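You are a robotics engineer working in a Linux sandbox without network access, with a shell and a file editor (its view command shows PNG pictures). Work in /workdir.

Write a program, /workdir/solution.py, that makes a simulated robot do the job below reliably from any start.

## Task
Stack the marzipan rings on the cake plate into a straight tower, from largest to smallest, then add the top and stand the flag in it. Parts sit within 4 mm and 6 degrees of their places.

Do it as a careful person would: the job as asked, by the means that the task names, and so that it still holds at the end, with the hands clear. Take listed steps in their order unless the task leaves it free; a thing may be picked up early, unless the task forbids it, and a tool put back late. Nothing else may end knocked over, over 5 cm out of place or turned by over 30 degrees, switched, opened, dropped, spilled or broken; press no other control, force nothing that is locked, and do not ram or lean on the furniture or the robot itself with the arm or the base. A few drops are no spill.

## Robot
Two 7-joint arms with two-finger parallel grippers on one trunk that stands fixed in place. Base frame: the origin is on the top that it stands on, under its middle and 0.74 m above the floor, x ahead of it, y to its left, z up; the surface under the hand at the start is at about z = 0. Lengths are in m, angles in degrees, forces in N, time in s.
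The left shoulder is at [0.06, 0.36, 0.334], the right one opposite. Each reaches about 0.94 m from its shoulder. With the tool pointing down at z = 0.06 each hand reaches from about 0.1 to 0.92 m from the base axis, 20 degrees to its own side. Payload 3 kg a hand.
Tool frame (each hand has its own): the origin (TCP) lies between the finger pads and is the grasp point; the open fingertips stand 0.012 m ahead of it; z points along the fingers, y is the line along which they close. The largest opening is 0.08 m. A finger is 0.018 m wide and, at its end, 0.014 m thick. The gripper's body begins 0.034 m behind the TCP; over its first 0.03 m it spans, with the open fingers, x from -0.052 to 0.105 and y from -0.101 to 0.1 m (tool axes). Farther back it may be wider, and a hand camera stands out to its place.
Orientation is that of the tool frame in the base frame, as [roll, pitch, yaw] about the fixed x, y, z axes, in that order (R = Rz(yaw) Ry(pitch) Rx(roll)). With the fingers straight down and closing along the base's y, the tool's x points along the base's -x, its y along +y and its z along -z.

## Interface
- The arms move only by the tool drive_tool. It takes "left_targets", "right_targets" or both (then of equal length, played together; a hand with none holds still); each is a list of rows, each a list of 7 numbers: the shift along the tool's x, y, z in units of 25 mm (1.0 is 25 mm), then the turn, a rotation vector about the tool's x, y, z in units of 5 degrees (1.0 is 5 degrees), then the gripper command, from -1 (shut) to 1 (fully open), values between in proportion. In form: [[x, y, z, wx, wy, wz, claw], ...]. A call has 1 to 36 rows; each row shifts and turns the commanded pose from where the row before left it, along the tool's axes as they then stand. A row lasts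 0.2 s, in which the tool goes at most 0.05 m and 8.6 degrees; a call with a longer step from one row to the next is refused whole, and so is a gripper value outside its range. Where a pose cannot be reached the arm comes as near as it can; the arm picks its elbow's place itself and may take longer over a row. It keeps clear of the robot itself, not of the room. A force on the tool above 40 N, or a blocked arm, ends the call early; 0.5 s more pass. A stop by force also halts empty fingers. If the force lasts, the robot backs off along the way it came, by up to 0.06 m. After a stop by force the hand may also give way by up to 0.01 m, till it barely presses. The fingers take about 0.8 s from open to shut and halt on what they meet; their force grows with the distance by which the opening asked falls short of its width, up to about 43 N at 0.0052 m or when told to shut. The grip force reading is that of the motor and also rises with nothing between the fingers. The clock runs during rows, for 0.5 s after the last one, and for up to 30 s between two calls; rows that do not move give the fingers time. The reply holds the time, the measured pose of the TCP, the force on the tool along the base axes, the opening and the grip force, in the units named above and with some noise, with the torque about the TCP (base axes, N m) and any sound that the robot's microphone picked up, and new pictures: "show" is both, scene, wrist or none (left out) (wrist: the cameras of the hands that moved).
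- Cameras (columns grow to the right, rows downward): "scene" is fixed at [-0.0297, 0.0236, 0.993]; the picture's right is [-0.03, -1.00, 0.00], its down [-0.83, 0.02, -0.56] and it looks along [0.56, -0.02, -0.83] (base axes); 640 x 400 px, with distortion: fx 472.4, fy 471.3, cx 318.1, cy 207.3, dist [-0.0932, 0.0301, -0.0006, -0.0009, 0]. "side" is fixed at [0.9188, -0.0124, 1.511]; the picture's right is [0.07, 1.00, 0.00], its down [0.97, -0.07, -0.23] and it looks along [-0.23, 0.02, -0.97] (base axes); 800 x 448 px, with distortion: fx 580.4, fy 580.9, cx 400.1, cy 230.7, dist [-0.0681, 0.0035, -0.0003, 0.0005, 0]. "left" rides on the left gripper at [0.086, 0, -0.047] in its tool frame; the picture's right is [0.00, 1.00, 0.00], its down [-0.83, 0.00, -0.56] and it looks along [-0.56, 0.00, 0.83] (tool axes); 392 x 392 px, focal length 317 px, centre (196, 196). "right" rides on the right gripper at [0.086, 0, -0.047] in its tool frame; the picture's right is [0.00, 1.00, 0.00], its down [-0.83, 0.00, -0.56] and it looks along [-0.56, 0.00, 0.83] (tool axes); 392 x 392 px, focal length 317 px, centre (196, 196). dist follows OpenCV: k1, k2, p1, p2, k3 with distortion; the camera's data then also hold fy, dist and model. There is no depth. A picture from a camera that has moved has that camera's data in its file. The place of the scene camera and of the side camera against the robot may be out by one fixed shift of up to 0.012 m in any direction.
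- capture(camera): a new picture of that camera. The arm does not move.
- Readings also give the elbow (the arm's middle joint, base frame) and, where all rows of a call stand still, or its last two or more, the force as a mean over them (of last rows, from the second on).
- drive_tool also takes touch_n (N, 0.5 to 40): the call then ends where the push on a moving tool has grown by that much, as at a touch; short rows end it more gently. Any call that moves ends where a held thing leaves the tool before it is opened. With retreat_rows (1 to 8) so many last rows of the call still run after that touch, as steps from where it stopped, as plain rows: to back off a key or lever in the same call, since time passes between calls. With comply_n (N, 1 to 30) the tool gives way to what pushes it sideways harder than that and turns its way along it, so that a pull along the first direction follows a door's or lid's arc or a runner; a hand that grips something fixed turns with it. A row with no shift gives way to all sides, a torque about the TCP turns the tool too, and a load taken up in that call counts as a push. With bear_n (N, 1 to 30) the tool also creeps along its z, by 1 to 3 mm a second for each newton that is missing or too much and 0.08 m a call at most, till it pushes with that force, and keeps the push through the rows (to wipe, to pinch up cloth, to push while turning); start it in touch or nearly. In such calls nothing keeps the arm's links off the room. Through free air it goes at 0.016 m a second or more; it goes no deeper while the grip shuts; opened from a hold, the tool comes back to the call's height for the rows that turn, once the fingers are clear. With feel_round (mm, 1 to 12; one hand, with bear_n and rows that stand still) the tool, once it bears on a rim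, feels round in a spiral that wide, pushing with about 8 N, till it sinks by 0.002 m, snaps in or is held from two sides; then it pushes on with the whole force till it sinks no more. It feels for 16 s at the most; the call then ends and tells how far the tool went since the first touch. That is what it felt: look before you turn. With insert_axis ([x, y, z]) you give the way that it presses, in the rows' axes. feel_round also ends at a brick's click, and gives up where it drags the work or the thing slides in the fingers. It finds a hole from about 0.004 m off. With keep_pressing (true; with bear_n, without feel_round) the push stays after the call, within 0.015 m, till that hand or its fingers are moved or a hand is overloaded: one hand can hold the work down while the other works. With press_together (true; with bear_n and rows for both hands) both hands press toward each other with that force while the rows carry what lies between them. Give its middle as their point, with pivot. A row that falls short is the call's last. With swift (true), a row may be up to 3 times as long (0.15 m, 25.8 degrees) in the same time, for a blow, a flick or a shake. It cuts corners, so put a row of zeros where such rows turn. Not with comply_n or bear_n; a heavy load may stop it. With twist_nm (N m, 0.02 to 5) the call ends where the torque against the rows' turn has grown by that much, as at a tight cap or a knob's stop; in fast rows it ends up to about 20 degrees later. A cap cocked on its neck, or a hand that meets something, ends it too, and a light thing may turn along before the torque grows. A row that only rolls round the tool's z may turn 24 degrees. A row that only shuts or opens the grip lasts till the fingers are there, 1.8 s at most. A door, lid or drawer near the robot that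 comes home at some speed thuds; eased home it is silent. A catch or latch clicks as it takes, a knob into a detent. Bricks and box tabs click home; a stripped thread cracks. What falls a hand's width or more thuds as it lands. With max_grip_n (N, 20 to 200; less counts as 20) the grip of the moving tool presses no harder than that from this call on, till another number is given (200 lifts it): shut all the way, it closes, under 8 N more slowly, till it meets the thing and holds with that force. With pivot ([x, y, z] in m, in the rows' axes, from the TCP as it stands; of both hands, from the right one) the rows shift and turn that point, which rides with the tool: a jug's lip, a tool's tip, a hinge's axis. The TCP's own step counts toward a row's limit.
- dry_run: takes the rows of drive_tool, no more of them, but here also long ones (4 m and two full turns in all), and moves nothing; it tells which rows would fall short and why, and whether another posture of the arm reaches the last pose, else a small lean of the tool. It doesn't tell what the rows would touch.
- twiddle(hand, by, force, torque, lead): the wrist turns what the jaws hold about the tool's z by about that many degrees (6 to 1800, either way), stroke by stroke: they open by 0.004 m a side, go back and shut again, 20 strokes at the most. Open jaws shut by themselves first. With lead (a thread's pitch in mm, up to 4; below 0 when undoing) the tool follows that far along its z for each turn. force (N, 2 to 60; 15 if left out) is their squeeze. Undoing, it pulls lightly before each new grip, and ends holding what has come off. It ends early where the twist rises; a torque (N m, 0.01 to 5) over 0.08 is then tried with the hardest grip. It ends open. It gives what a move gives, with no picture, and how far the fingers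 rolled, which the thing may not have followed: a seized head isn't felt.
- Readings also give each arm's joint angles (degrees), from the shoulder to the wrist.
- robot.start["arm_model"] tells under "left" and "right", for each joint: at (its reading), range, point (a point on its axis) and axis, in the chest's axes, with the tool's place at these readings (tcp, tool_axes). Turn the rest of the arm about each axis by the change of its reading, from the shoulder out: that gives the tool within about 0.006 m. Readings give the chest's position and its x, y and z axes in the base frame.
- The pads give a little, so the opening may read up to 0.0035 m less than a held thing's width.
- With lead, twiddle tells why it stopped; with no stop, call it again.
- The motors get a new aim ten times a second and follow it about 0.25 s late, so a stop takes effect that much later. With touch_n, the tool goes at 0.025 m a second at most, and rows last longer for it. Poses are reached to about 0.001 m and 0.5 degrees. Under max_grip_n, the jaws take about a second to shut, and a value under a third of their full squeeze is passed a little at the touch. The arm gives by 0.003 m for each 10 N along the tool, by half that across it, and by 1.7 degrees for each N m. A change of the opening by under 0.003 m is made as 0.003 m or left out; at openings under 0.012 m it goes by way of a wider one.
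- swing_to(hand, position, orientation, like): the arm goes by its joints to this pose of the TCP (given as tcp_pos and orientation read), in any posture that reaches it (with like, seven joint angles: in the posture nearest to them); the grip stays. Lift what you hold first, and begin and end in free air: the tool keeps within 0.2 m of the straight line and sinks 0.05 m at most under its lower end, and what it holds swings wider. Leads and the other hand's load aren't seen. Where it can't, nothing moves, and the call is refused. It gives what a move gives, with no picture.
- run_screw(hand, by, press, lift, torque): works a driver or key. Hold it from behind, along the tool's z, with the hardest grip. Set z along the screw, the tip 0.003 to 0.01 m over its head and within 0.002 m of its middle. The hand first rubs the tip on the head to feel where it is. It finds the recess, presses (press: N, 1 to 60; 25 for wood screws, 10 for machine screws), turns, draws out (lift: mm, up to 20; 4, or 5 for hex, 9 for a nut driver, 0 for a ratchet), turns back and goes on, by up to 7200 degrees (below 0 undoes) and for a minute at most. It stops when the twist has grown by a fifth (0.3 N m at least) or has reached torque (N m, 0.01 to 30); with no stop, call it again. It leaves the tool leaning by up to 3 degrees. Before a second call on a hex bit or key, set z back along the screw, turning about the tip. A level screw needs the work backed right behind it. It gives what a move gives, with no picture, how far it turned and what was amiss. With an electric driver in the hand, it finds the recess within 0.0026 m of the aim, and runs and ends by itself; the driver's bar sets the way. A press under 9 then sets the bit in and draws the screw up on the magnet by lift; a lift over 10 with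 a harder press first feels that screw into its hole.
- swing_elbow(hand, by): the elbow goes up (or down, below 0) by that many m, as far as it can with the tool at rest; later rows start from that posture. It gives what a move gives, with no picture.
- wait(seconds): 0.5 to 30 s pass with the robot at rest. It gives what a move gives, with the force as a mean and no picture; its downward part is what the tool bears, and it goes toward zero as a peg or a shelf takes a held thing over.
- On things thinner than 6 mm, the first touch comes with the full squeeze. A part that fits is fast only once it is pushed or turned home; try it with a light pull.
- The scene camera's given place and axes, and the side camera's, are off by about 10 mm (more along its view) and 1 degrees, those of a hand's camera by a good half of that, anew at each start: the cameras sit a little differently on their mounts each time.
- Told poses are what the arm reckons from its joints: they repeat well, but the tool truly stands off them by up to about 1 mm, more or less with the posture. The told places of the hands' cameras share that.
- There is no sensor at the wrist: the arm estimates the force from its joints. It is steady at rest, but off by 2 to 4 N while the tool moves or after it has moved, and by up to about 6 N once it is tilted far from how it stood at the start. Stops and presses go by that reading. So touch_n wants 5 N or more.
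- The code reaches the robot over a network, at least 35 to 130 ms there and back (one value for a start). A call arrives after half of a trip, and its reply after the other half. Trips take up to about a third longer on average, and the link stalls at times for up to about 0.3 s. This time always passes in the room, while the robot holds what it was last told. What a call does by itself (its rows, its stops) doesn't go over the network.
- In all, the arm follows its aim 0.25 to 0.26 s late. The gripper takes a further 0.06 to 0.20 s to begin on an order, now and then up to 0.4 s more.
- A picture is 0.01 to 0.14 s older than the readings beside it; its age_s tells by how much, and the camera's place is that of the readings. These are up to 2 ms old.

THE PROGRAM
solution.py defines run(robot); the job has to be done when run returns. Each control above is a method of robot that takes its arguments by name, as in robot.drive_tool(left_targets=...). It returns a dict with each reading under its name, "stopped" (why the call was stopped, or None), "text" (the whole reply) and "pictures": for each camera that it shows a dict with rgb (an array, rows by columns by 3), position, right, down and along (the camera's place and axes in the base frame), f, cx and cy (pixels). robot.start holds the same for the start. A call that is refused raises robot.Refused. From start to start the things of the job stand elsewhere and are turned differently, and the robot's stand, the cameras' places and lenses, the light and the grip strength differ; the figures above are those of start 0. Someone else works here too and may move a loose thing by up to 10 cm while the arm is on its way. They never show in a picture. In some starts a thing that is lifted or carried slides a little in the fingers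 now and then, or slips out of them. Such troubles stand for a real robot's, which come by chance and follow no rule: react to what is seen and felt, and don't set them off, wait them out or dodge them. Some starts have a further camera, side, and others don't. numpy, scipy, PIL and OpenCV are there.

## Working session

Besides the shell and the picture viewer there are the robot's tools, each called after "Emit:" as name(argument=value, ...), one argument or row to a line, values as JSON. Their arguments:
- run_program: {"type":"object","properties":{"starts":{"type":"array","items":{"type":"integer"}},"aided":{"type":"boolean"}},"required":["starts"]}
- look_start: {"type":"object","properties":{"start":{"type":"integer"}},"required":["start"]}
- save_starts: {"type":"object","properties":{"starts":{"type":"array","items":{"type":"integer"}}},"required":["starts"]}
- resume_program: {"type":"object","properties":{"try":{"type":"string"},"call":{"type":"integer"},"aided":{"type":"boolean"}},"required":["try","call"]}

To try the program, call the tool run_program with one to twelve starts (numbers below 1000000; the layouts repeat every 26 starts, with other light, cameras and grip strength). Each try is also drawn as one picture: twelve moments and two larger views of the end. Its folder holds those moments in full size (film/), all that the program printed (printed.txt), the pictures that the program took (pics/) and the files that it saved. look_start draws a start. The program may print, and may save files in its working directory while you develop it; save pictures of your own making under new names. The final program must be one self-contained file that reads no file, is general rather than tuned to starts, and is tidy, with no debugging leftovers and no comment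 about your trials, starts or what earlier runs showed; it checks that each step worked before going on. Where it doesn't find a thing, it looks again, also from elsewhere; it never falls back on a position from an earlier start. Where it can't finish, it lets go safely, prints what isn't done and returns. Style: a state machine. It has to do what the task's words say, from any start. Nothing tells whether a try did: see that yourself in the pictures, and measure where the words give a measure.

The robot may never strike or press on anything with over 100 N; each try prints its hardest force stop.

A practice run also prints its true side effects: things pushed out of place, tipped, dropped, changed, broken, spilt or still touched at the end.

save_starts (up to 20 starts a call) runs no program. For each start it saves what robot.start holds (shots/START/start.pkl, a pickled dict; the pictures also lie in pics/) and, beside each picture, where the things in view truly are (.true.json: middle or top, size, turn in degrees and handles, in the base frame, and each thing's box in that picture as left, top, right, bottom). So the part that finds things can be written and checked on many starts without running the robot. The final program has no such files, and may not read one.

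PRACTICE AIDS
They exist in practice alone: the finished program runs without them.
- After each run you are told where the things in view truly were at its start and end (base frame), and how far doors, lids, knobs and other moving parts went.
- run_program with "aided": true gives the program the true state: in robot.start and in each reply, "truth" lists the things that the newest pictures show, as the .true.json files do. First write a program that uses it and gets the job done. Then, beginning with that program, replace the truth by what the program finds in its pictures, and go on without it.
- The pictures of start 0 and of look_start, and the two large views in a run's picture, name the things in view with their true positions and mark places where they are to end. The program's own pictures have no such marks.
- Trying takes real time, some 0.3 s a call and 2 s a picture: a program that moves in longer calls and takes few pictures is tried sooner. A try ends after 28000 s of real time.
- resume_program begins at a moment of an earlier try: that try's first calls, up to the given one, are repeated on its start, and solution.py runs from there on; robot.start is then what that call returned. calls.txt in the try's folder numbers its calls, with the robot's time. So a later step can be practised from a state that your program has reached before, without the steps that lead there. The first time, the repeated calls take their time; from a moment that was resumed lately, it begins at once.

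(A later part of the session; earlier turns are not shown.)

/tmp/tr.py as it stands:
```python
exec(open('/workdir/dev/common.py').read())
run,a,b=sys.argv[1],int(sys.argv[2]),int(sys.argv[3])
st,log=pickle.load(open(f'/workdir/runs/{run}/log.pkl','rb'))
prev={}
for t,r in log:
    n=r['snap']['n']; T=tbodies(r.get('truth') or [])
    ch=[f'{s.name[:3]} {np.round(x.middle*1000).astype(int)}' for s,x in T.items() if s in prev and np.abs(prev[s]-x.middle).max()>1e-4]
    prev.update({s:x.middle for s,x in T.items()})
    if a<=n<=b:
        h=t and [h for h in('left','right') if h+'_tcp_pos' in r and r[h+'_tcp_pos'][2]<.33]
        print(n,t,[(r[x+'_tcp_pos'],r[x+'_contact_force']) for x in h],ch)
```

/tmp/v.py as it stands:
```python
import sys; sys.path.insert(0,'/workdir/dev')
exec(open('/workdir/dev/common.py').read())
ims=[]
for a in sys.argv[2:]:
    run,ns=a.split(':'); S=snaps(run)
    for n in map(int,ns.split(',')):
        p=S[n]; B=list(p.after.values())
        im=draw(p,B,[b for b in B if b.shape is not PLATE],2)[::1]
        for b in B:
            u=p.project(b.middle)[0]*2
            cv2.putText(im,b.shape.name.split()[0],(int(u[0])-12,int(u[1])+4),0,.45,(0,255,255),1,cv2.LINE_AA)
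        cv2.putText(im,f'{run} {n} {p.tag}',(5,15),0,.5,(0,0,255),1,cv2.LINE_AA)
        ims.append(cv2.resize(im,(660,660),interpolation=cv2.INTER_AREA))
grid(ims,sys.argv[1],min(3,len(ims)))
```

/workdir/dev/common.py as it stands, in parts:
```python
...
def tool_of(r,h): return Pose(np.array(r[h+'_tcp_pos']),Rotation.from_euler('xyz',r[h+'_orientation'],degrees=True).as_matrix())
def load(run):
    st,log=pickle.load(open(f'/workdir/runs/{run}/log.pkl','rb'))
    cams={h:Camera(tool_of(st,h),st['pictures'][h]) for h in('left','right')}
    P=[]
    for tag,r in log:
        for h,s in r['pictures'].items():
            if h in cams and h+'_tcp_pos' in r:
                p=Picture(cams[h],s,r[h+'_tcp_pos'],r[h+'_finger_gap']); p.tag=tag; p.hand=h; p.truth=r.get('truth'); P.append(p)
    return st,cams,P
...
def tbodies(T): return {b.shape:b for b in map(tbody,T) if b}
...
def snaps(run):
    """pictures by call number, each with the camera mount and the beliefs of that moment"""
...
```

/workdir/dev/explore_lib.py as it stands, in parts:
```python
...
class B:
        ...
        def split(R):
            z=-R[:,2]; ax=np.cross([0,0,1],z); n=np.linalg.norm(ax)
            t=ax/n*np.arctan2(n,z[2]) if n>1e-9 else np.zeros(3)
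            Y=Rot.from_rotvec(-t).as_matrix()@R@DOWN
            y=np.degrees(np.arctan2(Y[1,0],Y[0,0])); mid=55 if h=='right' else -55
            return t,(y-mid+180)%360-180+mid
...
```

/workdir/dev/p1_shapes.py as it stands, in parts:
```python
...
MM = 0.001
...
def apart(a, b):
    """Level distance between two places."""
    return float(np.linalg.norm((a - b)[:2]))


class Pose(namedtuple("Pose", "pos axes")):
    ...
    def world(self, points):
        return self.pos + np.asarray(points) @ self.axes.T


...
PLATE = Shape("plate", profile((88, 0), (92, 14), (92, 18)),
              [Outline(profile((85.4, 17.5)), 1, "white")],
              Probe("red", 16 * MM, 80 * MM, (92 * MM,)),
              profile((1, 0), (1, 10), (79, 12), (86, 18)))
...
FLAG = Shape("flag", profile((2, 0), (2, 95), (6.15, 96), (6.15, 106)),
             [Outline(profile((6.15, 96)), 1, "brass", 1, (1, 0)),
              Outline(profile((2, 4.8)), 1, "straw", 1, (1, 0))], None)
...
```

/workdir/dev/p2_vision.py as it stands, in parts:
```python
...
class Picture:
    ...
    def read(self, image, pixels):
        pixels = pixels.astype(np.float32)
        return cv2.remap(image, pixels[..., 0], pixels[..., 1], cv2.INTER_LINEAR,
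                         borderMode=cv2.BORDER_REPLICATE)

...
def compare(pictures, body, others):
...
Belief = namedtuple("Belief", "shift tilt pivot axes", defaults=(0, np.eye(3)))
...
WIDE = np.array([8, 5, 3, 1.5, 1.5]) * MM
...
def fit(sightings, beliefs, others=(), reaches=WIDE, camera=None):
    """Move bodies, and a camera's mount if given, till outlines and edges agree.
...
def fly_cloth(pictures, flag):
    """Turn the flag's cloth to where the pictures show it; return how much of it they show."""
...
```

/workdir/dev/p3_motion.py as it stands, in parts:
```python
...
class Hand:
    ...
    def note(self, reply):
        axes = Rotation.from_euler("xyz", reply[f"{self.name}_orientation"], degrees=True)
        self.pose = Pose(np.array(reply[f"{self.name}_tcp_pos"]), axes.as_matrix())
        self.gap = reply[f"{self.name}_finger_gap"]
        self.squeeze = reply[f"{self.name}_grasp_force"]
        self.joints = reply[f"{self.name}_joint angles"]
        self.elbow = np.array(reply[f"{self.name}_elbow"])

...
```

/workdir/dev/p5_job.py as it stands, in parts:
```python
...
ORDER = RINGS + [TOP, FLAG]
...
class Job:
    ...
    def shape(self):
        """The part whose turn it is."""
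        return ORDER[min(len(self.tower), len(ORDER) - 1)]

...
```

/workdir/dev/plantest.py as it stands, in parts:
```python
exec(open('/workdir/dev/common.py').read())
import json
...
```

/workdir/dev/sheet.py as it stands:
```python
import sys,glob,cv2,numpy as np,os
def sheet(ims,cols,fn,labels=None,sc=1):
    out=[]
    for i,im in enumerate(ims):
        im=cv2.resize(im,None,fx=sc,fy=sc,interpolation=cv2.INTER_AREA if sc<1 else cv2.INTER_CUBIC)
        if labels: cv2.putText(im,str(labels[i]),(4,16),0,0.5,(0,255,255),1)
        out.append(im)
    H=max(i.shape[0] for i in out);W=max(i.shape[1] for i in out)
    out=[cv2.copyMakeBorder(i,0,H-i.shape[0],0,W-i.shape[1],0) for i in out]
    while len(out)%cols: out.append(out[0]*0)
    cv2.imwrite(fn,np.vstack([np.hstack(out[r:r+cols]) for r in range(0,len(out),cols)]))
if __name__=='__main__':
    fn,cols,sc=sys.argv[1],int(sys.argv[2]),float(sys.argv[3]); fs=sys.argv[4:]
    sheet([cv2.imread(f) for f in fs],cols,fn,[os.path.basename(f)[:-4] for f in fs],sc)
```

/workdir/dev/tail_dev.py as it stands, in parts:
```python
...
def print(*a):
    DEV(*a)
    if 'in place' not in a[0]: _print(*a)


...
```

```bash
cd /workdir; python3 /tmp/tr.py 022_start52 150 215 | cut -c1-260
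```

```text
150 set_down/put 75 mm ring [([0.4406, -0.0196, 0.1672], [1.1, 0.5, 0.2])] ['75  [464  -7 160]']
151 set_down/put/shift_load 75 mm ring [([0.4407, -0.0203, 0.1567], [1.3, 0.7, 0.7])] ['75  [464  -7 150]']
152 set_down/put/let_go 75 mm ring [([0.4407, -0.0203, 0.1566], [1.6, 0.6, 0.1])] []
153 set_down/put/let_go 75 mm ring [([0.4409, -0.0198, 0.1914], [0.9, 0.6, 0.8])] []
154 verify/look/travel 75 mm ring [([0.4488, 0.021, 0.2738], [0.2, 0.4, -0.7])] []
155 inspect/look/use/travel 65 mm ring [] []
156 inspect/look/travel 65 mm ring [([0.6449, -0.1852, 0.1395], [0.4, -2.4, 3.3])] []
157 inspect/travel 65 mm ring [([0.6589, -0.1606, 0.0715], [-1.2, -0.3, 2.5])] []
158 grasp 65 mm ring [([0.6589, -0.1611, 0.0261], [-0.4, 0.1, 1.5])] []
159 grasp 65 mm ring [([0.6588, -0.1611, 0.0259], [-0.4, 0.0, 1.6])] []
160 grasp 65 mm ring [([0.6589, -0.1611, 0.0259], [-0.4, -0.1, 1.6])] []
161 grasp 65 mm ring [] []
162 grasp 65 mm ring [([0.6587, -0.1607, 0.0608], [0.4, 0.8, -0.1])] ['65  [ 659 -161   55]']
163 carry/travel 65 mm ring [([0.465, -0.0064, 0.2289], [-0.9, -1.2, 0.9])] ['65  [465  -6 217]']
164 set_down/put 65 mm ring [([0.4644, -0.007, 0.1891], [0.3, -0.4, 1.7])] ['65  [465  -7 177]']
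165 set_down/put/shift_load 65 mm ring [([0.4651, -0.0076, 0.178], [0.5, 0.3, 3.0])] ['135 [466  -8  47]', '125 [465  -6  64]', '115 [465  -7  81]', '105 [464  -7  98]', '95  [466  -7 115]', '85  [465  -7 132]', '75  [465  -7 149]', '65  [465  -7 166]']
166 set_down/put/let_go 65 mm ring [([0.4651, -0.0075, 0.1779], [0.7, 0.3, 1.1])] ['135 [466  -8  48]', '125 [465  -6  65]', '115 [465  -7  82]', '105 [464  -7  99]', '95  [467  -7 116]', '85  [465  -7 133]', '75  [466  -7 150]', '65  [465  -7 167]']
167 set_down/put/let_go 65 mm ring [([0.4652, -0.0067, 0.2134], [-1.5, -0.2, -0.4])] []
168 verify/look/travel 65 mm ring [([0.4483, -0.0349, 0.2923], [1.3, 0.9, -0.8])] []
169 inspect/look/use/travel 55 mm ring [] []
170 inspect/look/travel 55 mm ring [([0.6705, 0.1748, 0.1345], [0.9, 1.1, 0.9])] []
171 inspect/travel 55 mm ring [([0.6755, 0.15, 0.071], [1.1, 0.0, 0.2])] []
172 grasp 55 mm ring [([0.6755, 0.1509, 0.026], [0.5, 0.8, 0.2])] []
173 grasp 55 mm ring [([0.6754, 0.151, 0.0259], [0.5, 0.8, 0.4])] []
174 grasp 55 mm ring [] []
175 grasp 55 mm ring [([0.6752, 0.151, 0.0611], [0.7, 1.3, 0.1])] ['55  [675 150  54]']
176 carry/travel 55 mm ring [([0.4649, -0.0074, 0.2447], [1.6, 1.0, -0.2])] ['55  [465  -8 238]']
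177 set_down/put 55 mm ring [([0.465, -0.0053, 0.2014], [0.7, -0.5, -0.7])] ['55  [465  -6 195]']
178 set_down/put/shift_load 55 mm ring [([0.4661, -0.0062, 0.1899], [0.7, 0.2, 0.4])] ['85  [466  -7 133]', '75  [466  -7 149]', '65  [466  -7 166]', '55  [466  -7 183]']
179 set_down/put/let_go 55 mm ring [([0.4661, -0.0063, 0.1899], [0.8, -0.2, -0.8])] ['75  [467  -8 150]', '65  [467  -8 167]', '55  [466  -7 184]']
180 set_down/put/let_go 55 mm ring [([0.4659, -0.0065, 0.2246], [1.0, 0.6, -0.9])] []
181 verify/look/travel 55 mm ring [([0.4573, 0.0253, 0.3073], [1.1, 0.0, -0.2])] []
182 inspect/look/use/travel top [] []
183 inspect/look/travel top [([0.6483, -0.0893, 0.1355], [-0.2, -0.5, 2.3])] []
184 inspect/travel top [([0.6555, -0.0693, 0.0713], [-0.6, 1.0, 2.6])] []
185 grasp top [([0.6557, -0.0691, 0.0263], [-0.8, -0.8, 3.2])] []
186 grasp top [([0.6559, -0.0693, 0.0265], [-1.0, -1.5, 1.7])] ['top [656 -69  24]']
187 grasp top [([0.6562, -0.0698, 0.0616], [-0.1, -0.5, 0.3])] ['top [656 -69  59]']
188 carry/travel top [([0.465, -0.0045, 0.2624], [2.1, -2.3, 0.8])] ['top [465  -4 260]']
189 set_down/put top [([0.4653, -0.007, 0.218], [0.0, -1.1, 3.4])] ['top [466  -6 215]']
190 set_down/put/shift_load top [([0.4647, -0.0074, 0.2074], [0.3, -1.4, 4.3])] ['75  [467  -7 149]', '65  [468  -7 166]', '55  [468  -7 183]', 'top [465  -7 205]']
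191 set_down/put/let_go top [([0.4648, -0.0074, 0.2074], [0.2, -1.3, 3.1])] ['85  [467  -7 133]', '75  [467  -7 150]', '65  [470  -7 167]', '55  [470  -7 184]']
192 set_down/put/let_go top [([0.4645, -0.0076, 0.2422], [0.9, -1.3, 0.0])] []
193 verify/look/travel top [] []
194 inspect/look/travel flag [([0.6275, 0.0031, 0.2014], [0.1, 1.2, 0.8])] []
195 inspect/travel flag [([0.634, 0.047, 0.1579], [-1.4, 0.5, 3.9])] []
196 grasp flag [([0.6352, 0.0452, 0.1134], [0.9, 0.2, 2.1])] []
197 grasp flag [([0.6353, 0.0451, 0.1135], [1.0, 0.1, 2.1])] ['fla [635  44  64]']
198 grasp flag [([0.635, 0.0454, 0.1486], [0.4, 0.8, 0.4])] ['fla [635  45  99]']
199 carry/travel flag [] ['fla [463  -8 297]']
200 set_down/put flag [] ['fla [465  -7 283]']
201 set_down/put/shift_load flag [([0.4658, -0.0071, 0.3029], [0.8, 0.6, 1.7])] ['105 [464  -7  98]', '95  [467  -7 115]', '85  [467  -7 132]', '75  [467  -7 149]', '65  [470  -7 166]', '55  [470  -7 183]', 'fla [465  -7 250]']
202 set_down/put/let_go flag [([0.4658, -0.0071, 0.3028], [0.9, 0.5, 1.2])] ['105 [464  -7  99]', '95  [467  -7 116]', '85  [467  -7 133]', '75  [467  -7 150]', '65  [470  -7 167]', '55  [470  -7 184]', 'fla [466  -4 248]']
203 set_down/put/let_go flag [] []
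204 verify/look/travel flag [] []
205 verify/look/travel flag [] []
206 finish/rest_hands/use/travel flag [] []
```

```bash
cd /workdir; cat runs/022_start49/printed.txt | head -30; grep -n "TEST\|not found\|65 mm" runs/022_start49/dev.txt | cut -c1-200 | head -40; echo; cat runs/022_start54/printed.txt | head -30
```

```text
TEST DROP 125 mm ring [ 0.541 -0.115  0.096] from seat 0.17
125 mm ring: it slipped out of the fingers
TEST DROP 105 mm ring [ 0.405 -0.144  0.077] from seat 0.188
105 mm ring: it slipped out of the fingers
TEST DROP 75 mm ring [0.638 0.253 0.142] from seat 0.279
75 mm ring: it slipped out of the fingers
TEST DROP 65 mm ring [0.468 0.032 0.211] from seat 0.006
65 mm ring: it slipped out of the fingers
Not done: 65 mm ring, 55 mm ring, top, flag
the 65 mm ring was not found
173:   [146] t=353.4 cpu=0.3 inspect/look/use/travel 65 mm ring l 14 p=[0.6605, 0.4608, 0.3328] o=[-179.9, 0.1, 179.9] F=[-2.2, 0.5, 0.4] gap=0.08 0.0 q=[3, 11, -13, 105, 3, 65, -12] 
174:   [147] t=356.7 cpu=0.1 inspect/look/travel 65 mm ring r 13 p=[0.6438, -0.1314, 0.1403] o=[179.9, -0.2, -110.1] F=[-1.0, 0.2, -0.4] gap=0.0798 0.1 q=[10, 28, 12, 110, -8, 43, -43] 
175:   [148] t=358.6 cpu=0.2 inspect/travel 65 mm ring r 5 p=[0.6538, -0.1063, 0.071] o=[-180.0, 0.3, -110.0] F=[-0.2, 0.1, -0.4] gap=0.0798 0.1 q=[13, 38, 10, 105, -10, 38, -40] 
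176:   [149] t=361.7 cpu=0.2 grasp 65 mm ring r 11 p=[0.6545, -0.1062, 0.0261] o=[-180.0, 0.3, -110.1] F=[-0.2, -0.1, 0.5] gap=0.0798 0.1 q=[14, 44, 9, 103, -11, 34, -40] 
178:   [150] t=363.7 cpu=0.0 grasp 65 mm ring r 3 p=[0.6543, -0.1061, 0.026] o=[179.8, -0.2, -109.7] F=[-0.2, -0.1, 0.4] gap=0.0608 9.3 q=[14, 44, 9, 103, -12, 35, -40] 
179:   [152] t=365.6 cpu=0.1 grasp 65 mm ring r 5 p=[0.6537, -0.1063, 0.061] o=[-180.0, -0.1, -109.7] F=[-0.4, -0.8, -0.1] gap=0.0608 9.6 q=[14, 40, 10, 104, -11, 37, -40]  held true [ 0.5 -0.5  6. ] 
180:   [153] t=369.7 cpu=0.3 carry 65 mm ring r 16 p=[0.4678, 0.0315, 0.2262] o=[180.0, 0.1, -105.3] F=[-0.9, -0.7, 0.4] gap=0.0608 9.7 q=[22, 11, 22, 122, -5, 48, -27]  held true [ 0.4 -0.3  7.2] til
181:   [154] t=371.1 cpu=0.0 carry 65 mm ring r 3 p=[0.4679, 0.0314, 0.2261] o=[180.0, 0.1, -105.3] F=[-0.9, -0.6, 0.8] gap=0.0689 0.0 q=[22, 11, 22, 122, -5, 48, -27]  held true [ 0.5 -0.2 59.1] tilt
182:65 mm ring: it slipped out of the fingers
183:   [155] t=372.9 cpu=0.0 recover 65 mm ring r 6 p=[0.4676, 0.0312, 0.2658] o=[180.0, 0.1, -105.3] F=[-0.9, -1.1, 1.0] gap=0.0689 0.1 q=[22, 8, 22, 120, -3, 53, -28] 
184:   [156] t=376.7 cpu=0.1 search/lookouts/look/use/travel 65 mm ring r 15 p=[0.661, -0.4597, 0.3357] o=[-180.0, 0.2, 179.9] F=[0.5, 0.1, -0.3] gap=0.0689 0.1 q=[-5, 10, -4, 105, 1, 65, -10] 
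185:   [157] t=380.2 cpu=0.1 search/lookouts/look/travel 65 mm ring l 14 p=[0.4114, 0.0499, 0.2392] o=[-179.9, -10.2, 160.1] F=[0.8, 1.5, 0.1] gap=0.08 0.2 q=[28, -1, 13, 133, 5, 58, 18] 
186:   [158] t=383.2 cpu=0.3 search/lookouts/look/travel 65 mm ring l 10 p=[0.527, 0.2186, 0.4516] o=[-179.8, -21.9, 179.7] F=[0.8, -0.8, -0.5] gap=0.08 0.2 q=[14, 1, 0, 97, 6, 103, 14] 
187:   [159] t=387.4 cpu=1.5 search/lookouts/look/use/travel 65 mm ring l 10 p=[0.6591, 0.461, 0.3344] o=[179.7, 0.0, -179.9] F=[-1.4, -0.5, 2.1] gap=0.08 0.1 q=[1, 10, -11, 105, 2, 65, -11] 
188:   [160] t=390.1 cpu=0.1 search/lookouts/look/travel 65 mm ring r 10 p=[0.5288, -0.2201, 0.4521] o=[-179.8, -22.0, -179.9] F=[-0.1, -0.7, 0.0] gap=0.08 0.1 q=[8, 2, 7, 96, 5, 103, 14] 
189:   [161] t=393.2 cpu=0.5 search/lookouts/look/use/travel 65 mm ring r 10 p=[0.6592, -0.4601, 0.3333] o=[-179.9, -0.2, -179.9] F=[-2.4, 0.3, -0.6] gap=0.08 0.0 q=[-5, 10, -5, 105, 1, 65, -10] 
190:   [162] t=398.7 cpu=0.1 search/lookouts/look/travel 65 mm ring l 24 p=[0.6992, 0.0635, 0.2934] o=[179.9, -33.8, 60.2] F=[-1.4, 1.0, 1.6] gap=0.08 0.1 q=[29, 31, 5, 83, -38, 73, -72] 
191:   [163] t=407.4 cpu=2.6 search/lookouts/look/travel 65 mm ring l 27 p=[0.4925, 0.0991, 0.2926] o=[179.9, -33.6, 180.0] F=[1.5, 0.1, -0.8] gap=0.08 0.0 q=[25, 14, 1, 105, 14, 92, 22] 
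192:   [164] t=412.3 cpu=2.1 search/lookouts/look/travel 65 mm ring l 11 p=[0.4416, 0.4193, 0.2932] o=[180.0, -34.2, -180.0] F=[0.3, 0.0, -0.1] gap=0.08 0.1 q=[8, -4, -14, 127, -4, 91, -5] 
193:   [165] t=415.1 cpu=0.4 search/lookouts/look/travel 65 mm ring l 9 p=[0.7004, 0.4192, 0.2935] o=[179.9, -22.4, -179.9] F=[0.1, 1.1, -0.3] gap=0.08 0.0 q=[5, 36, -14, 71, 5, 96, -8] 
194:   [166] t=418.1 cpu=1.1 search/lookouts/look/use/travel 65 mm ring l 6 p=[0.6602, 0.4605, 0.3338] o=[-179.8, 0.4, 179.8] F=[-2.6, -0.3, 0.3] gap=0.08 0.1 q=[6, 11, -16, 105, 4, 64, -12] 
195:   [167] t=423.6 cpu=0.1 search/lookouts/look/travel 65 mm ring r 24 p=[0.6992, -0.0612, 0.2949] o=[-180.0, -33.8, -60.1] F=[-0.6, -2.2, 0.1] gap=0.08 0.0 q=[23, 32, 14, 82, -43, 75, -71] 
196:   [168] t=430.2 cpu=0.6 search/lookouts/look/travel 65 mm ring r 27 p=[0.4947, -0.1004, 0.2929] o=[179.5, -33.8, -179.9] F=[0.0, -0.9, -0.6] gap=0.08 0.0 q=[17, 14, 9, 105, 12, 92, 23] 
197:   [169] t=434.5 cpu=1.5 search/lookouts/look/travel 65 mm ring r 11 p=[0.4448, -0.4196, 0.2948] o=[-179.6, -33.8, -179.9] F=[0.2, -0.6, -0.6] gap=0.08 0.0 q=[0, -4, -6, 126, -4, 91, -5] 
198:   [170] t=439.5 cpu=0.4 search/lookouts/look/travel 65 mm ring r 20 p=[0.7277, -0.3778, 0.2925] o=[179.9, -33.9, -100.2] F=[-2.4, -2.4, 0.0] gap=0.08 0.0 q=[7, 29, 1, 85, -33, 79, -62] 
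199:   [171] t=444.4 cpu=0.4 search/lookouts/look/use/travel 65 mm ring r 19 p=[0.6606, -0.4598, 0.3341] o=[-179.9, 0.0, -179.9] F=[-1.2, 0.4, 1.0] gap=0.08 0.0 q=[-4, 10, -6, 105, 1, 65, -10] 
200:   [172] t=447.9 cpu=0.1 search/lookouts/look/travel 65 mm ring l 14 p=[0.4116, 0.0498, 0.2385] o=[179.9, -10.1, 160.1] F=[-0.9, 2.1, 1.0] gap=0.08 0.0 q=[30, -1, 10, 133, 4, 58, 18] 
201:   [173] t=452.5 cpu=1.9 search/lookouts/look/travel 65 mm ring l 10 p=[0.5279, 0.2191, 0.4511] o=[-179.9, -22.4, -179.7] F=[0.0, 0.4, 0.1] gap=0.08 0.1 q=[17, 2, -3, 97, 6, 104, 15] 
202:   [174] t=459.4 cpu=4.3 search/lookouts/look/use/travel 65 mm ring l 10 p=[0.6612, 0.4595, 0.3353] o=[179.8, 0.2, 179.6] F=[-0.1, -1.4, 0.0] gap=0.08 0.0 q=[3, 11, -13, 105, 2, 65, -12] 
203:   [175] t=462.1 cpu=0.1 search/lookouts/look/travel 65 mm ring r 10 p=[0.5289, -0.2203, 0.4529] o=[-179.9, -21.9, 179.7] F=[-0.4, -1.6, 0.0] gap=0.08 0.0 q=[9, 1, 6, 96, 5, 103, 15] 
204:   [176] t=465.3 cpu=0.5 search/lookouts/look/use/travel 65 mm ring r 10 p=[0.6608, -0.4605, 0.3329] o=[179.8, -0.3, -179.9] F=[-0.4, -0.1, 0.9] gap=0.08 0.1 q=[-4, 11, -6, 104, 1, 65, -10] 
205:   [177] t=470.8 cpu=0.1 search/lookouts/look/travel 65 mm ring l 24 p=[0.699, 0.064, 0.2933] o=[179.7, -34.2, 60.2] F=[-1.9, 1.0, 0.3] gap=0.08 0.0 q=[31, 31, 3, 83, -38, 72, -73] 
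206:   [178] t=479.8 cpu=3.0 search/lookouts/look/travel 65 mm ring l 27 p=[0.4925, 0.0983, 0.2928] o=[-179.6, -34.2, 179.9] F=[0.8, 1.5, 1.4] gap=0.08 0.2 q=[26, 14, -1, 105, 14, 93, 22] 
207:   [179] t=484.3 cpu=1.6 search/lookouts/look/travel 65 mm ring l 11 p=[0.4419, 0.4198, 0.2934] o=[179.9, -34.0, -179.9] F=[1.2, -0.6, 0.4] gap=0.08 0.1 q=[9, -4, -16, 127, -5, 91, -5] 
208:   [180] t=487.1 cpu=0.4 search/lookouts/look/travel 65 mm ring l 9 p=[0.7014, 0.4189, 0.2947] o=[-180.0, -22.1, -180.0] F=[0.9, 0.7, 0.5] gap=0.08 0.2 q=[7, 36, -16, 71, 6, 96, -9] 
209:   [181] t=490.1 cpu=1.1 search/lookouts/look/use/travel 65 mm ring l 6 p=[0.6596, 0.4599, 0.3343] o=[179.9, 0.1, -179.9] F=[-2.2, 0.2, 0.7] gap=0.08 0.1 q=[8, 11, -19, 105, 4, 65, -12] 
210:   [182] t=495.6 cpu=0.1 search/lookouts/look/travel 65 mm ring r 24 p=[0.6973, -0.0604, 0.2927] o=[-179.7, -33.9, -60.2] F=[-0.4, -0.2, -0.3] gap=0.08 0.0 q=[24, 32, 13, 83, -42, 74, -70] 
211:   [183] t=502.2 cpu=0.6 search/lookouts/look/travel 65 mm ring r 27 p=[0.4942, -0.1007, 0.2932] o=[-179.8, -34.0, 179.8] F=[0.9, -1.1, 0.8] gap=0.08 0.0 q=[18, 14, 8, 105, 12, 93, 24] 
212:   [184] t=506.9 cpu=1.9 search/lookouts/look/travel 65 mm ring r 11 p=[0.4452, -0.4202, 0.2946] o=[-179.8, -34.0, 179.8] F=[-0.4, -0.2, -0.6] gap=0.08 0.0 q=[0, -3, -7, 126, -4, 91, -5] 
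213:   [185] t=511.9 cpu=0.4 search/lookouts/look/travel 65 mm ring r 20 p=[0.7278, -0.3752, 0.2933] o=[-179.9, -33.9, -100.0] F=[-0.8, -1.6, 0.5] gap=0.08 0.0 q=[7, 29, 0, 85, -33, 79, -62] 

TEST DROP 145 mm ring [ 0.481 -0.022  0.124] from seat 0.002
145 mm ring: it slipped out of the fingers
TEST DROP 125 mm ring [ 0.495 -0.059  0.108] from seat 0.042
125 mm ring: it slipped out of the fingers
95 mm ring: it slipped out of the fingers
TEST DROP 95 mm ring [ 0.48  -0.02   0.163] from seat 0.002
95 mm ring: it slipped out of the fingers
Not done: 95 mm ring, 85 mm ring, 75 mm ring, 65 mm ring, 55 mm ring, top, flag
the 95 mm ring was not found
```

```bash
cd /workdir; grep "shift_load" runs/022_start52/dev.txt | cut -c1-330; cat runs/022_start52/printed.txt; grep "in place" runs/022_start52/dev.txt
```

```text
   [21] t=76.0 cpu=0.0 set_down/put/shift_load 145 mm ring r 3 p=[0.4962, -0.0608, 0.0446] o=[177.2, 0.5, -150.0] F=[0.6, -0.2, 0.7] gap=0.0163 5.2 q=[16, 29, 16, 130, -13, 22, 12]  held true [-0.8 63.4 12.7] tilt 1 est [ 0.  62.6 12.5]
   [34] t=104.7 cpu=0.1 set_down/put/shift_load 135 mm ring l 4 p=[0.5071, 0.0339, 0.0539] o=[-179.7, -0.1, 135.0] F=[0.6, 0.0, -0.2] gap=0.017 15.7 q=[18, 30, 16, 125, -17, 27, 3] stopped in row 4 (left hand): the force on the tool changed by as much as was asked; the commanded pose now li held true [ -0.6 -58.7   7.2] tilt 0 e
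   [47] t=133.2 cpu=0.0 set_down/put/shift_load 125 mm ring r 5 p=[0.4274, 0.0321, 0.0741] o=[-178.6, -0.4, -135.1] F=[-0.5, -0.3, 5.6] gap=0.0163 9.4 q=[33, 25, 13, 129, -15, 28, 13] stopped in row 5 (right hand): the force on the tool changed by as much as was asked; the commanded pose now l held true [ -0.5 -52.6  11.4] tilt 
   [60] t=167.8 cpu=0.1 set_down/put/shift_load 115 mm ring l 4 p=[0.5119, -0.0163, 0.0905] o=[-179.3, 15.8, 75.2] F=[0.2, 1.0, 2.2] gap=0.0166 12.4 q=[28, 28, 10, 122, 23, 27, -88] stopped in row 4 (left hand): the force on the tool changed by as much as was asked; the commanded pose now li held true [ -0.5 -48.6  10.6] tilt 0 
   [73] t=197.7 cpu=0.1 set_down/put/shift_load 105 mm ring r 5 p=[0.5056, -0.0187, 0.105] o=[179.6, -0.1, -105.2] F=[1.1, 0.8, 1.4] gap=0.0166 12.9 q=[25, 24, 12, 125, -8, 33, -32] stopped in row 5 (right hand): the force on the tool changed by as much as was asked; the commanded pose now l held true [-0.4 43.2  6.3] tilt 0 est
   [96] t=250.2 cpu=0.0 set_down/put/shift_load 95 mm ring l 4 p=[0.4296, -0.016, 0.1222] o=[-179.6, -0.1, 104.9] F=[-0.6, 0.5, 0.0] gap=0.017 14.5 q=[34, 17, 11, 132, -5, 32, -26] stopped in row 4 (left hand): the force on the tool changed by as much as was asked; the commanded pose now li held true [-1.6 37.3  5.9] tilt 0 est 
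   [128] t=325.9 cpu=0.0 set_down/put/shift_load 85 mm ring r 4 p=[0.4327, 0.0016, 0.1442] o=[-179.8, 0.5, -104.8] F=[-0.5, 0.6, 1.4] gap=0.017 13.8 q=[25, 13, 18, 134, -7, 33, -26] stopped in row 4 (right hand): the force on the tool changed by as much as was asked; the commanded pose now l held true [ -0.8 -33.1  12.3] tilt 0 
   [151] t=376.1 cpu=0.0 set_down/put/shift_load 75 mm ring l 4 p=[0.4407, -0.0203, 0.1567] o=[179.9, 0.0, 120.0] F=[1.3, 0.7, 0.7] gap=0.0173 14.0 q=[31, 14, 14, 130, -6, 37, -11] stopped in row 4 (left hand): the force on the tool changed by as much as was asked; the commanded pose now li held true [-0.1 26.8  6.7] tilt 0 est 
   [165] t=407.0 cpu=0.0 set_down/put/shift_load 65 mm ring r 4 p=[0.4651, -0.0076, 0.178] o=[179.6, 0.2, -119.7] F=[0.5, 0.3, 3.0] gap=0.0592 17.2 q=[22, 12, 19, 130, -5, 40, -16] stopped in row 4 (right hand): the force on the tool changed by as much as was asked; the commanded pose now l held true [-0.4  0.3 12. ] tilt 0 est 
   [178] t=435.9 cpu=0.0 set_down/put/shift_load 55 mm ring l 4 p=[0.4661, -0.0062, 0.1899] o=[-179.8, 0.0, 104.8] F=[0.7, 0.2, 0.4] gap=0.0509 11.5 q=[24, 12, 18, 127, -5, 42, -30] stopped in row 4 (left hand): the force on the tool changed by as much as was asked; the commanded pose now li held true [-0.7 -0.3  6.9] tilt 0 est
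   [190] t=464.3 cpu=0.0 set_down/put/shift_load top r 4 p=[0.4647, -0.0074, 0.2074] o=[179.9, 0.4, -104.9] F=[0.3, -1.4, 4.3] gap=0.0381 14.1 q=[19, 8, 22, 129, -4, 43, -31] stopped in row 4 (right hand): the force on the tool changed by as much as was asked; the commanded pose now l held true [-0.4 -0.2  2.4] tilt 0 est [-0.1 
   [201] t=491.5 cpu=0.1 set_down/put/shift_load flag r 10 p=[0.4658, -0.0071, 0.3029] o=[179.9, 1.9, -104.8] F=[0.8, 0.6, 1.7] gap=0.0122 18.5 q=[20, -1, 21, 124, 2, 55, -36] stopped in row 10 (right hand): the force on the tool changed by as much as was asked; the commanded pose now  held true [-18.    3.9  53.5] tilt 1 est [ 
TEST DROP 95 mm ring [0.494 0.162 0.139] from seat 0.171
95 mm ring: it slipped out of the fingers
TEST DROP 85 mm ring [ 0.516 -0.171  0.124] from seat 0.174
85 mm ring: it slipped out of the fingers
85 mm ring: it slipped out of the fingers
TEST DROP 75 mm ring [0.586 0.224 0.059] from seat 0.261
75 mm ring: it slipped out of the fingers
The tower is complete.
145 mm ring: in place, 0.6 mm and 0.3 degrees off
135 mm ring: in place, 1.6 mm and 0.2 degrees off
125 mm ring: in place, 0.8 mm and 0.1 degrees off
115 mm ring: in place, 0.6 mm and 0.1 degrees off
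105 mm ring: in place, 0.7 mm and 0.1 degrees off
95 mm ring: in place, 2.4 mm and 0.0 degrees off
85 mm ring: in place, 0.1 mm and 0.0 degrees off
75 mm ring: in place, 1.2 mm and 0.0 degrees off
65 mm ring: in place, 0.6 mm and 0.0 degrees off
55 mm ring: in place, 1.6 mm and 0.0 degrees off
top: in place, 0.3 mm and 0.0 degrees off
flag: in place, 1.1 mm and 4.7 degrees off
```

```bash
cd /workdir; cat > /tmp/creep.py <<'E'
exec(open('/workdir/dev/common.py').read())
# sideways motion of tower parts while a later part is set down; vertical travel in the last leg
for run in sys.argv[1:]:
    try: st,log=pickle.load(open(f'/workdir/runs/{run}/log.pkl','rb'))
    except Exception as e: continue
    T={}; out=[]; Z=[]
    for k,(t,r) in enumerate(log):
        new={b.shape.name:b for b in tbodies(r.get('truth') or []).values()}
        if t.startswith('set_down/put/shift_load'):
            nm=t.split(' ',1)[1]; before=dict(T)
            after=dict(T)
            for j in range(k,min(k+4,len(log))): after.update({b.shape.name:b for b in tbodies(log[j][1].get('truth') or []).values()})
            mv=[(n[:3],np.round((after[n].pos-before[n].pos)[:2]*1000).astype(int).tolist()) for n in before if n!=nm and apart(after[n].pos,before[n].pos)>1.5e-3]
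            h=[h for h in('left','right') if r[h+'_grasp_force']>1]
            if h:
                h=h[0]; s=r['snap']; est=tool_of(r,h).world(s['load'][1])[2]
                i=[x.name for x in ORDER].index(nm)
                Z.append(f"{(est-0.0222-i*0.017)*1000:.1f}{'s' if r['stopped'] else ''}" if i<11 else '')
            if mv: out.append((nm,mv))
        T.update(new)
    print(run,' '.join(Z),out)
E
python3 /tmp/creep.py $(ls runs | grep "^02[012]\|^019")
```

```text
019_start0 3.6 0.4s -0.4 []
019_start12 4.1 -0.7 0.0s 0.2s []
019_start24 3.7 0.5s -1.2 -0.0s -0.6s 0.2s -0.3s 0.8s -0.8s 0.6s -0.1s  []
019_start28 3.6 0.1s -0.8s 0.8s -0.4s -0.5s -0.8s -0.3s -0.6s -0.4s -0.2s  []
019_start29 3.9 0.6s -0.0s 0.6s -0.4s -0.4 -0.2s 0.6s -0.1s 0.0s -0.3s [('75 mm ring', [('85 ', [2, 0])]), ('top', [('55 ', [2, 0])])]
019_start31 4.5 -0.4s -1.5 -0.3s 0.5s 0.6s []
019_start33 3.2 -0.2s -0.8s -0.5s -0.6s -1.0s -0.3s -0.8s 0.1s 0.0s -0.1s  []
019_start4 3.7 -0.7s 0.6s -1.3 0.1 -0.2s 0.3s -1.3 -0.1s -0.0s 0.4s  []
020_start0 4.2 1.1s -0.9 -0.2 -1.0s 0.1s -0.4s 0.9s -0.1s -0.4s -0.4s -0.7s  []
020_start12 3.5 []
020_start29 3.3 1.0s -0.5s 0.2s -0.2s 0.4s 0.8s 0.3s -0.2s 0.2s -0.7s  [('75 mm ring', [('85 ', [2, -1])])]
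020_start31 3.0 0.4s 0.1s 0.3s 0.0s -0.9 -0.9s -0.2s -0.4s -0.6s -1.2s 0.0s  []
020_start40 3.9 -0.7 -0.1s -0.9s 0.1s -0.5s 0.4s -0.1s 0.3s -0.0s 0.6s  [('top', [('55 ', [-1, -3])])]
020_start41 3.5 -0.2s 0.7s 0.7s -0.2 0.3s -0.4s 0.1s -0.4s -1.3 -0.0s  []
020_start42 4.2 -0.3s 0.3s -0.7s -0.2s 0.1s 0.6s 0.2s -0.4s -0.6s -0.3s  [('55 mm ring', [('65 ', [1, -2])])]
020_start43 4.0 0.6s -0.9s 0.7s 0.2s -0.6s 0.2s 0.0s -0.4s -0.3s 0.3s  []
020_start44 3.8 1.0s -0.1s -0.1s -0.8s -0.5s -0.2s -0.4s 0.2s -0.1s 0.7s  []
020_start45 4.0 []Traceback (most recent call last):
  File "/tmp/creep.py", line 8, in <module>
    new={b.shape.name:b for b in tbodies(r.get('truth') or []).values()}
                                 ~~~~~~~^^^^^^^^^^^^^^^^^^^^^^
  File "<string>", line 23, in tbodies
  File "<string>", line 22, in tbody
KeyError: 'tilt'
```

```bash
cd /workdir; python3 /tmp/v.py a 022_start52:168,181,193,199,204,205
```

```text
(no output)
```

View /workdir/v/a.png

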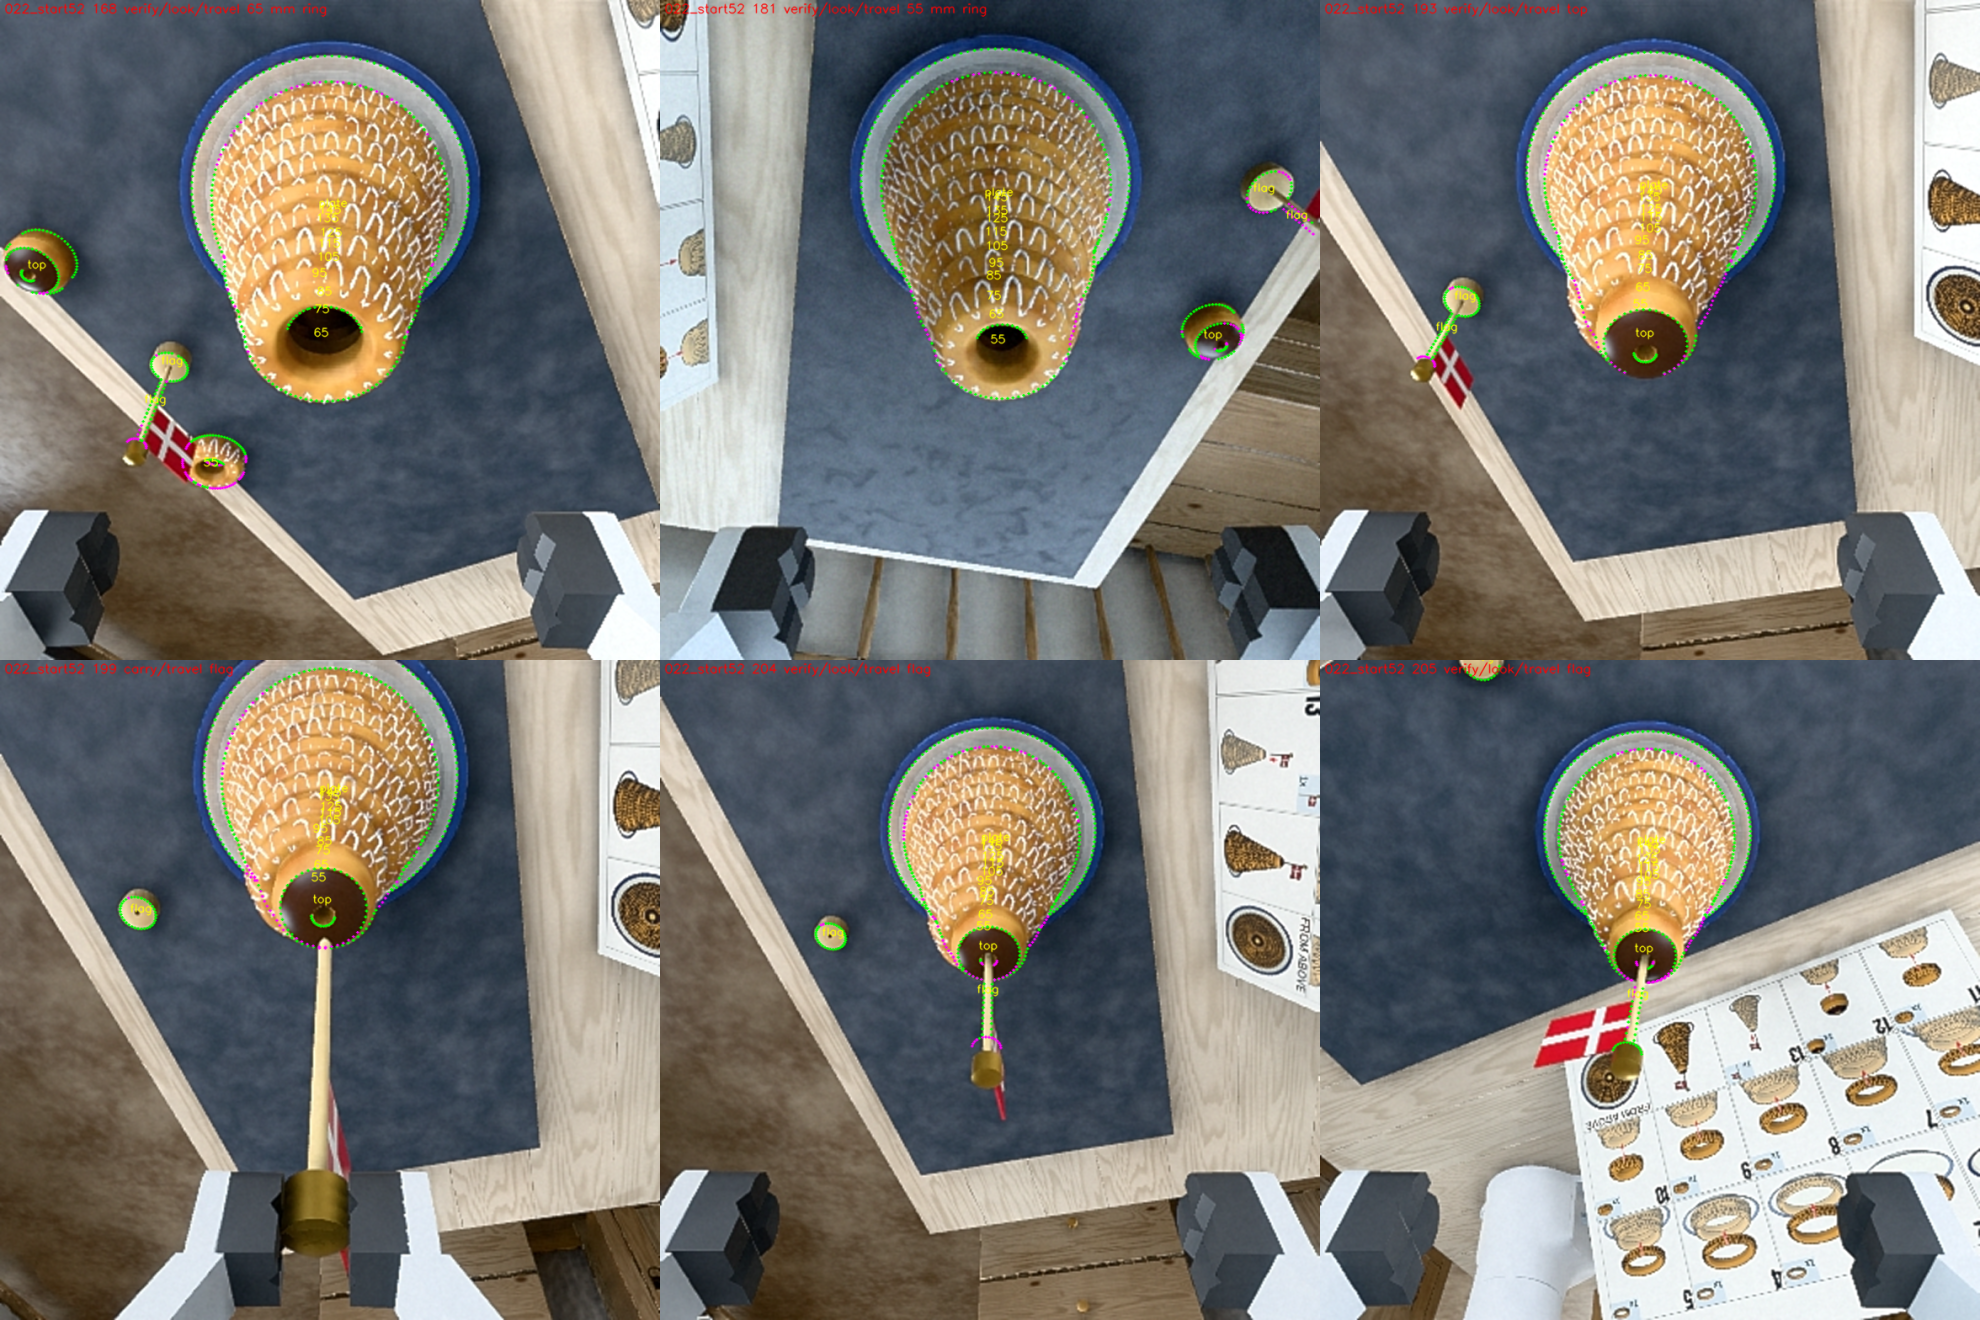

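```bash
cd /workdir; cat > /tmp/flank.py <<'E'
exec(open('/workdir/dev/common.py').read())
E=[]
for run in sys.argv[1:]:
    try: S=snaps(run)
    except Exception as e: continue
    ns=[n for n,p in S.items() if p.tag.startswith('verify') and p.tag.endswith('flag')][-2:]
    if len(ns)<2: continue
    st,log=pickle.load(open(f'/workdir/runs/{run}/log.pkl','rb')); T={}
    for t,r in log: T.update(tbodies([o for o in r.get('truth') or [] if 'tilt' in o]))
    P=[S[n] for n in ns]; B=P[-1].after
    tower=[B[s] for s in ORDER[:-1]]
    others=tower+[B[FLAG]]
    fly_cloth(P,B[FLAG])
    t0=time.time()
    fit([(p,b) for p in P for b in tower],{b:Belief((4*MM,4*MM,.2*MM),(.2,.2,.2)) for b in tower},others,WIDE)
    e=np.array([((b.pos-B[PLATE].pos)-(T[b.shape].pos-T[PLATE].pos))[:2]*1000 for b in tower]); E.append(e)
    print(run,f'{time.time()-t0:.1f}s','err',np.linalg.norm(e,axis=1).round(1),'\n   off',np.array([apart(b.pos,B[PLATE].pos)*1000 for b in tower]).round(1),'\n   seen',np.array([compare(P,b,[o for o in others if o is not b])[2] for b in tower]),'\n   share',np.array([compare(P,b,[o for o in others if o is not b])[1] for b in tower]))
print(np.sqrt((np.array(E)**2).sum(2).mean(0)))
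E
python3 /tmp/flank.py $(ls runs | grep "^02[012]")
```

```text
020_start0 0.7s err [1.4 2.1 0.7 1.5 1.2 1.  0.6 0.8 0.9 0.5 0.4] 
   off [1.4 2.1 0.8 2.3 0.4 1.  0.6 0.5 0.9 1.  1.3] 
   seen [0.62 0.06 0.02 0.04 0.08 0.03 0.07 0.09 0.11 0.16 1.25] 
   share [0.9  0.72 1.   0.73 0.61 1.   1.   0.8  0.93 0.88 0.65]
020_start29 0.8s err [1.1 1.5 2.3 1.  2.3 0.8 1.4 1.1 1.  1.5 0.7] 
   off [3.2 1.5 0.6 1.  2.3 0.6 0.7 0.9 1.  0.7 1.5] 
   seen [0.65 0.03 0.03 0.04 0.05 0.08 0.07 0.07 0.13 0.12 0.99] 
   share [0.91 1.   0.86 0.78 0.75 0.94 1.   0.91 1.   1.   0.64]
020_start31 0.8s err [1.8 0.6 0.5 0.8 0.5 0.9 0.7 1.  1.3 0.8 1.2] 
   off [1.  0.6 0.9 0.8 0.5 0.9 0.7 1.  1.3 0.8 0.2] 
   seen [0.64 0.04 0.04 0.07 0.06 0.1  0.07 0.09 0.1  0.16 1.26] 
   share [0.87 1.   1.   0.88 0.69 0.85 1.   1.   0.71 0.82 0.72]
020_start40 0.7s err [0.5 0.5 1.9 1.9 1.1 0.8 0.6 0.2 0.8 0.6 1.2] 
   off [1.5 1.3 1.8 2.4 0.7 0.6 1.5 2.  2.7 2.8 0.4] 
   seen [0.64 0.04 0.03 0.1  0.03 0.07 0.06 0.07 0.13 0.12 1.3 ] 
   share [0.92 0.64 0.89 0.58 1.   0.93 1.   1.   0.94 0.92 0.68]
020_start41 0.9s err [1.5 2.5 1.3 1.7 0.7 1.6 1.5 0.7 0.5 0.9 0.6] 
   off [1.5 1.8 0.7 0.9 1.7 1.2 0.4 0.7 0.5 1.7 2. ] 
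   seen [0.62 0.07 0.03 0.04 0.04 0.08 0.06 0.1  0.1  0.17 0.99] 
   share [0.95 0.53 0.43 0.56 0.3  0.76 1.   1.   1.   1.   0.69]
020_start42 0.9s err [1.2 1.3 1.5 1.9 1.3 0.8 0.8 1.1 0.3 0.8 0.8] 
   off [0.8 0.3 2.3 3.5 2.2 0.8 1.5 1.5 1.1 3.4 1.7] 
   seen [0.61 0.06 0.04 0.11 0.06 0.05 0.05 0.04 0.16 0.02 0.97] 
   share [0.88 0.88 0.83 0.52 0.93 0.9  1.   1.   0.86 1.   0.74]
020_start43 0.7s err [0.9 0.9 2.1 0.5 0.7 0.9 1.5 0.  0.5 0.1 0.7] 
   off [1.2 0.2 1.1 0.5 0.7 0.9 0.3 1.4 1.7 2.1 0.4] 
   seen [0.62 0.05 0.04 0.06 0.03 0.08 0.06 0.04 0.11 0.08 0.95] 
   share [0.98 0.36 0.7  0.62 0.86 0.81 0.82 1.   1.   1.   0.76]
020_start44 1.4s err [0.3 1.4 1.2 0.4 0.7 1.1 0.5 0.5 0.8 2.2 1.2] 
   off [1.  1.2 0.8 1.6 1.7 1.4 0.5 1.8 0.8 0.8 0.2] 
   seen [0.63 0.05 0.03 0.06 0.06 0.06 0.06 0.09 0.13 0.12 1.27] 
   share [0.92 0.93 1.   0.8  0.86 1.   1.   1.   1.   0.85 0.67]
020_start47 0.8s err [0.2 1.6 1.5 1.  1.5 1.6 1.  0.6 0.8 0.6 0.6] 
   off [1.6 0.4 1.5 1.  1.1 0.2 1.8 1.5 1.8 1.5 2.6] 
   seen [0.64 0.04 0.06 0.04 0.08 0.05 0.03 0.07 0.07 0.14 0.92] 
   share [0.97 1.   0.6  0.78 0.58 0.9  1.   1.   1.   0.93 0.74]
022_start50 0.7s err [0.3 0.8 0.8 1.6 3.7 1.3 2.1 0.4 0.6 0.5 0.9] 
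   off [0.3 0.8 0.7 0.7 4.6 0.8 1.3 0.9 1.2 0.5 1.3] 
   seen [0.64 0.03 0.04 0.04 0.07 0.09 0.03 0.06 0.04 0.17 0.87] 
   share [0.93 0.86 1.   0.9  0.47 0.78 0.6  1.   1.   1.   0.78]
022_start51 0.7s err [1.  1.  2.9 1.4 0.7 0.3 0.3 0.5 0.9 2.3 1.4] 
   off [1.  2.4 1.9 1.5 1.1 1.7 1.2 0.5 0.3 1.3 1.4] 
   seen [0.61 0.07 0.03 0.05 0.05 0.07 0.05 0.09 0.1  0.17 1.27] 
   share [0.92 0.75 0.88 0.92 0.25 1.   1.   0.93 0.86 0.72 0.72]
022_start52 0.7s err [0.7 2.2 0.7 0.6 0.1 1.3 0.5 0.2 0.7 0.3 0.3] 
   off [1.3 0.5 0.7 0.4 1.4 3.2 1.9 2.4 5.  4.9 1.2] 
   seen [0.64 0.03 0.05 0.02 0.09 0.04 0.06 0.11 0.07 0.15 1.27] 
   share [0.93 0.67 1.   0.67 0.81 1.   0.82 1.   1.   1.   0.7 ]
022_start53 0.7s err [0.7 0.6 2.1 4.2 1.  0.9 0.5 0.3 0.1 0.8 0.2] 
   off [0.7 0.6 1.1 4.2 1.  0.6 1.6 2.1 1.3 0.8 1.1] 
   seen [0.62 0.04 0.03 0.13 0.02 0.07 0.06 0.08 0.13 0.17 0.98] 
   share [0.96 0.82 1.   0.39 1.   0.86 1.   1.   0.89 0.89 0.62]
[1.02 1.46 1.65 1.72 1.48 1.08 1.06 0.66 0.77 1.13 0.86]
```

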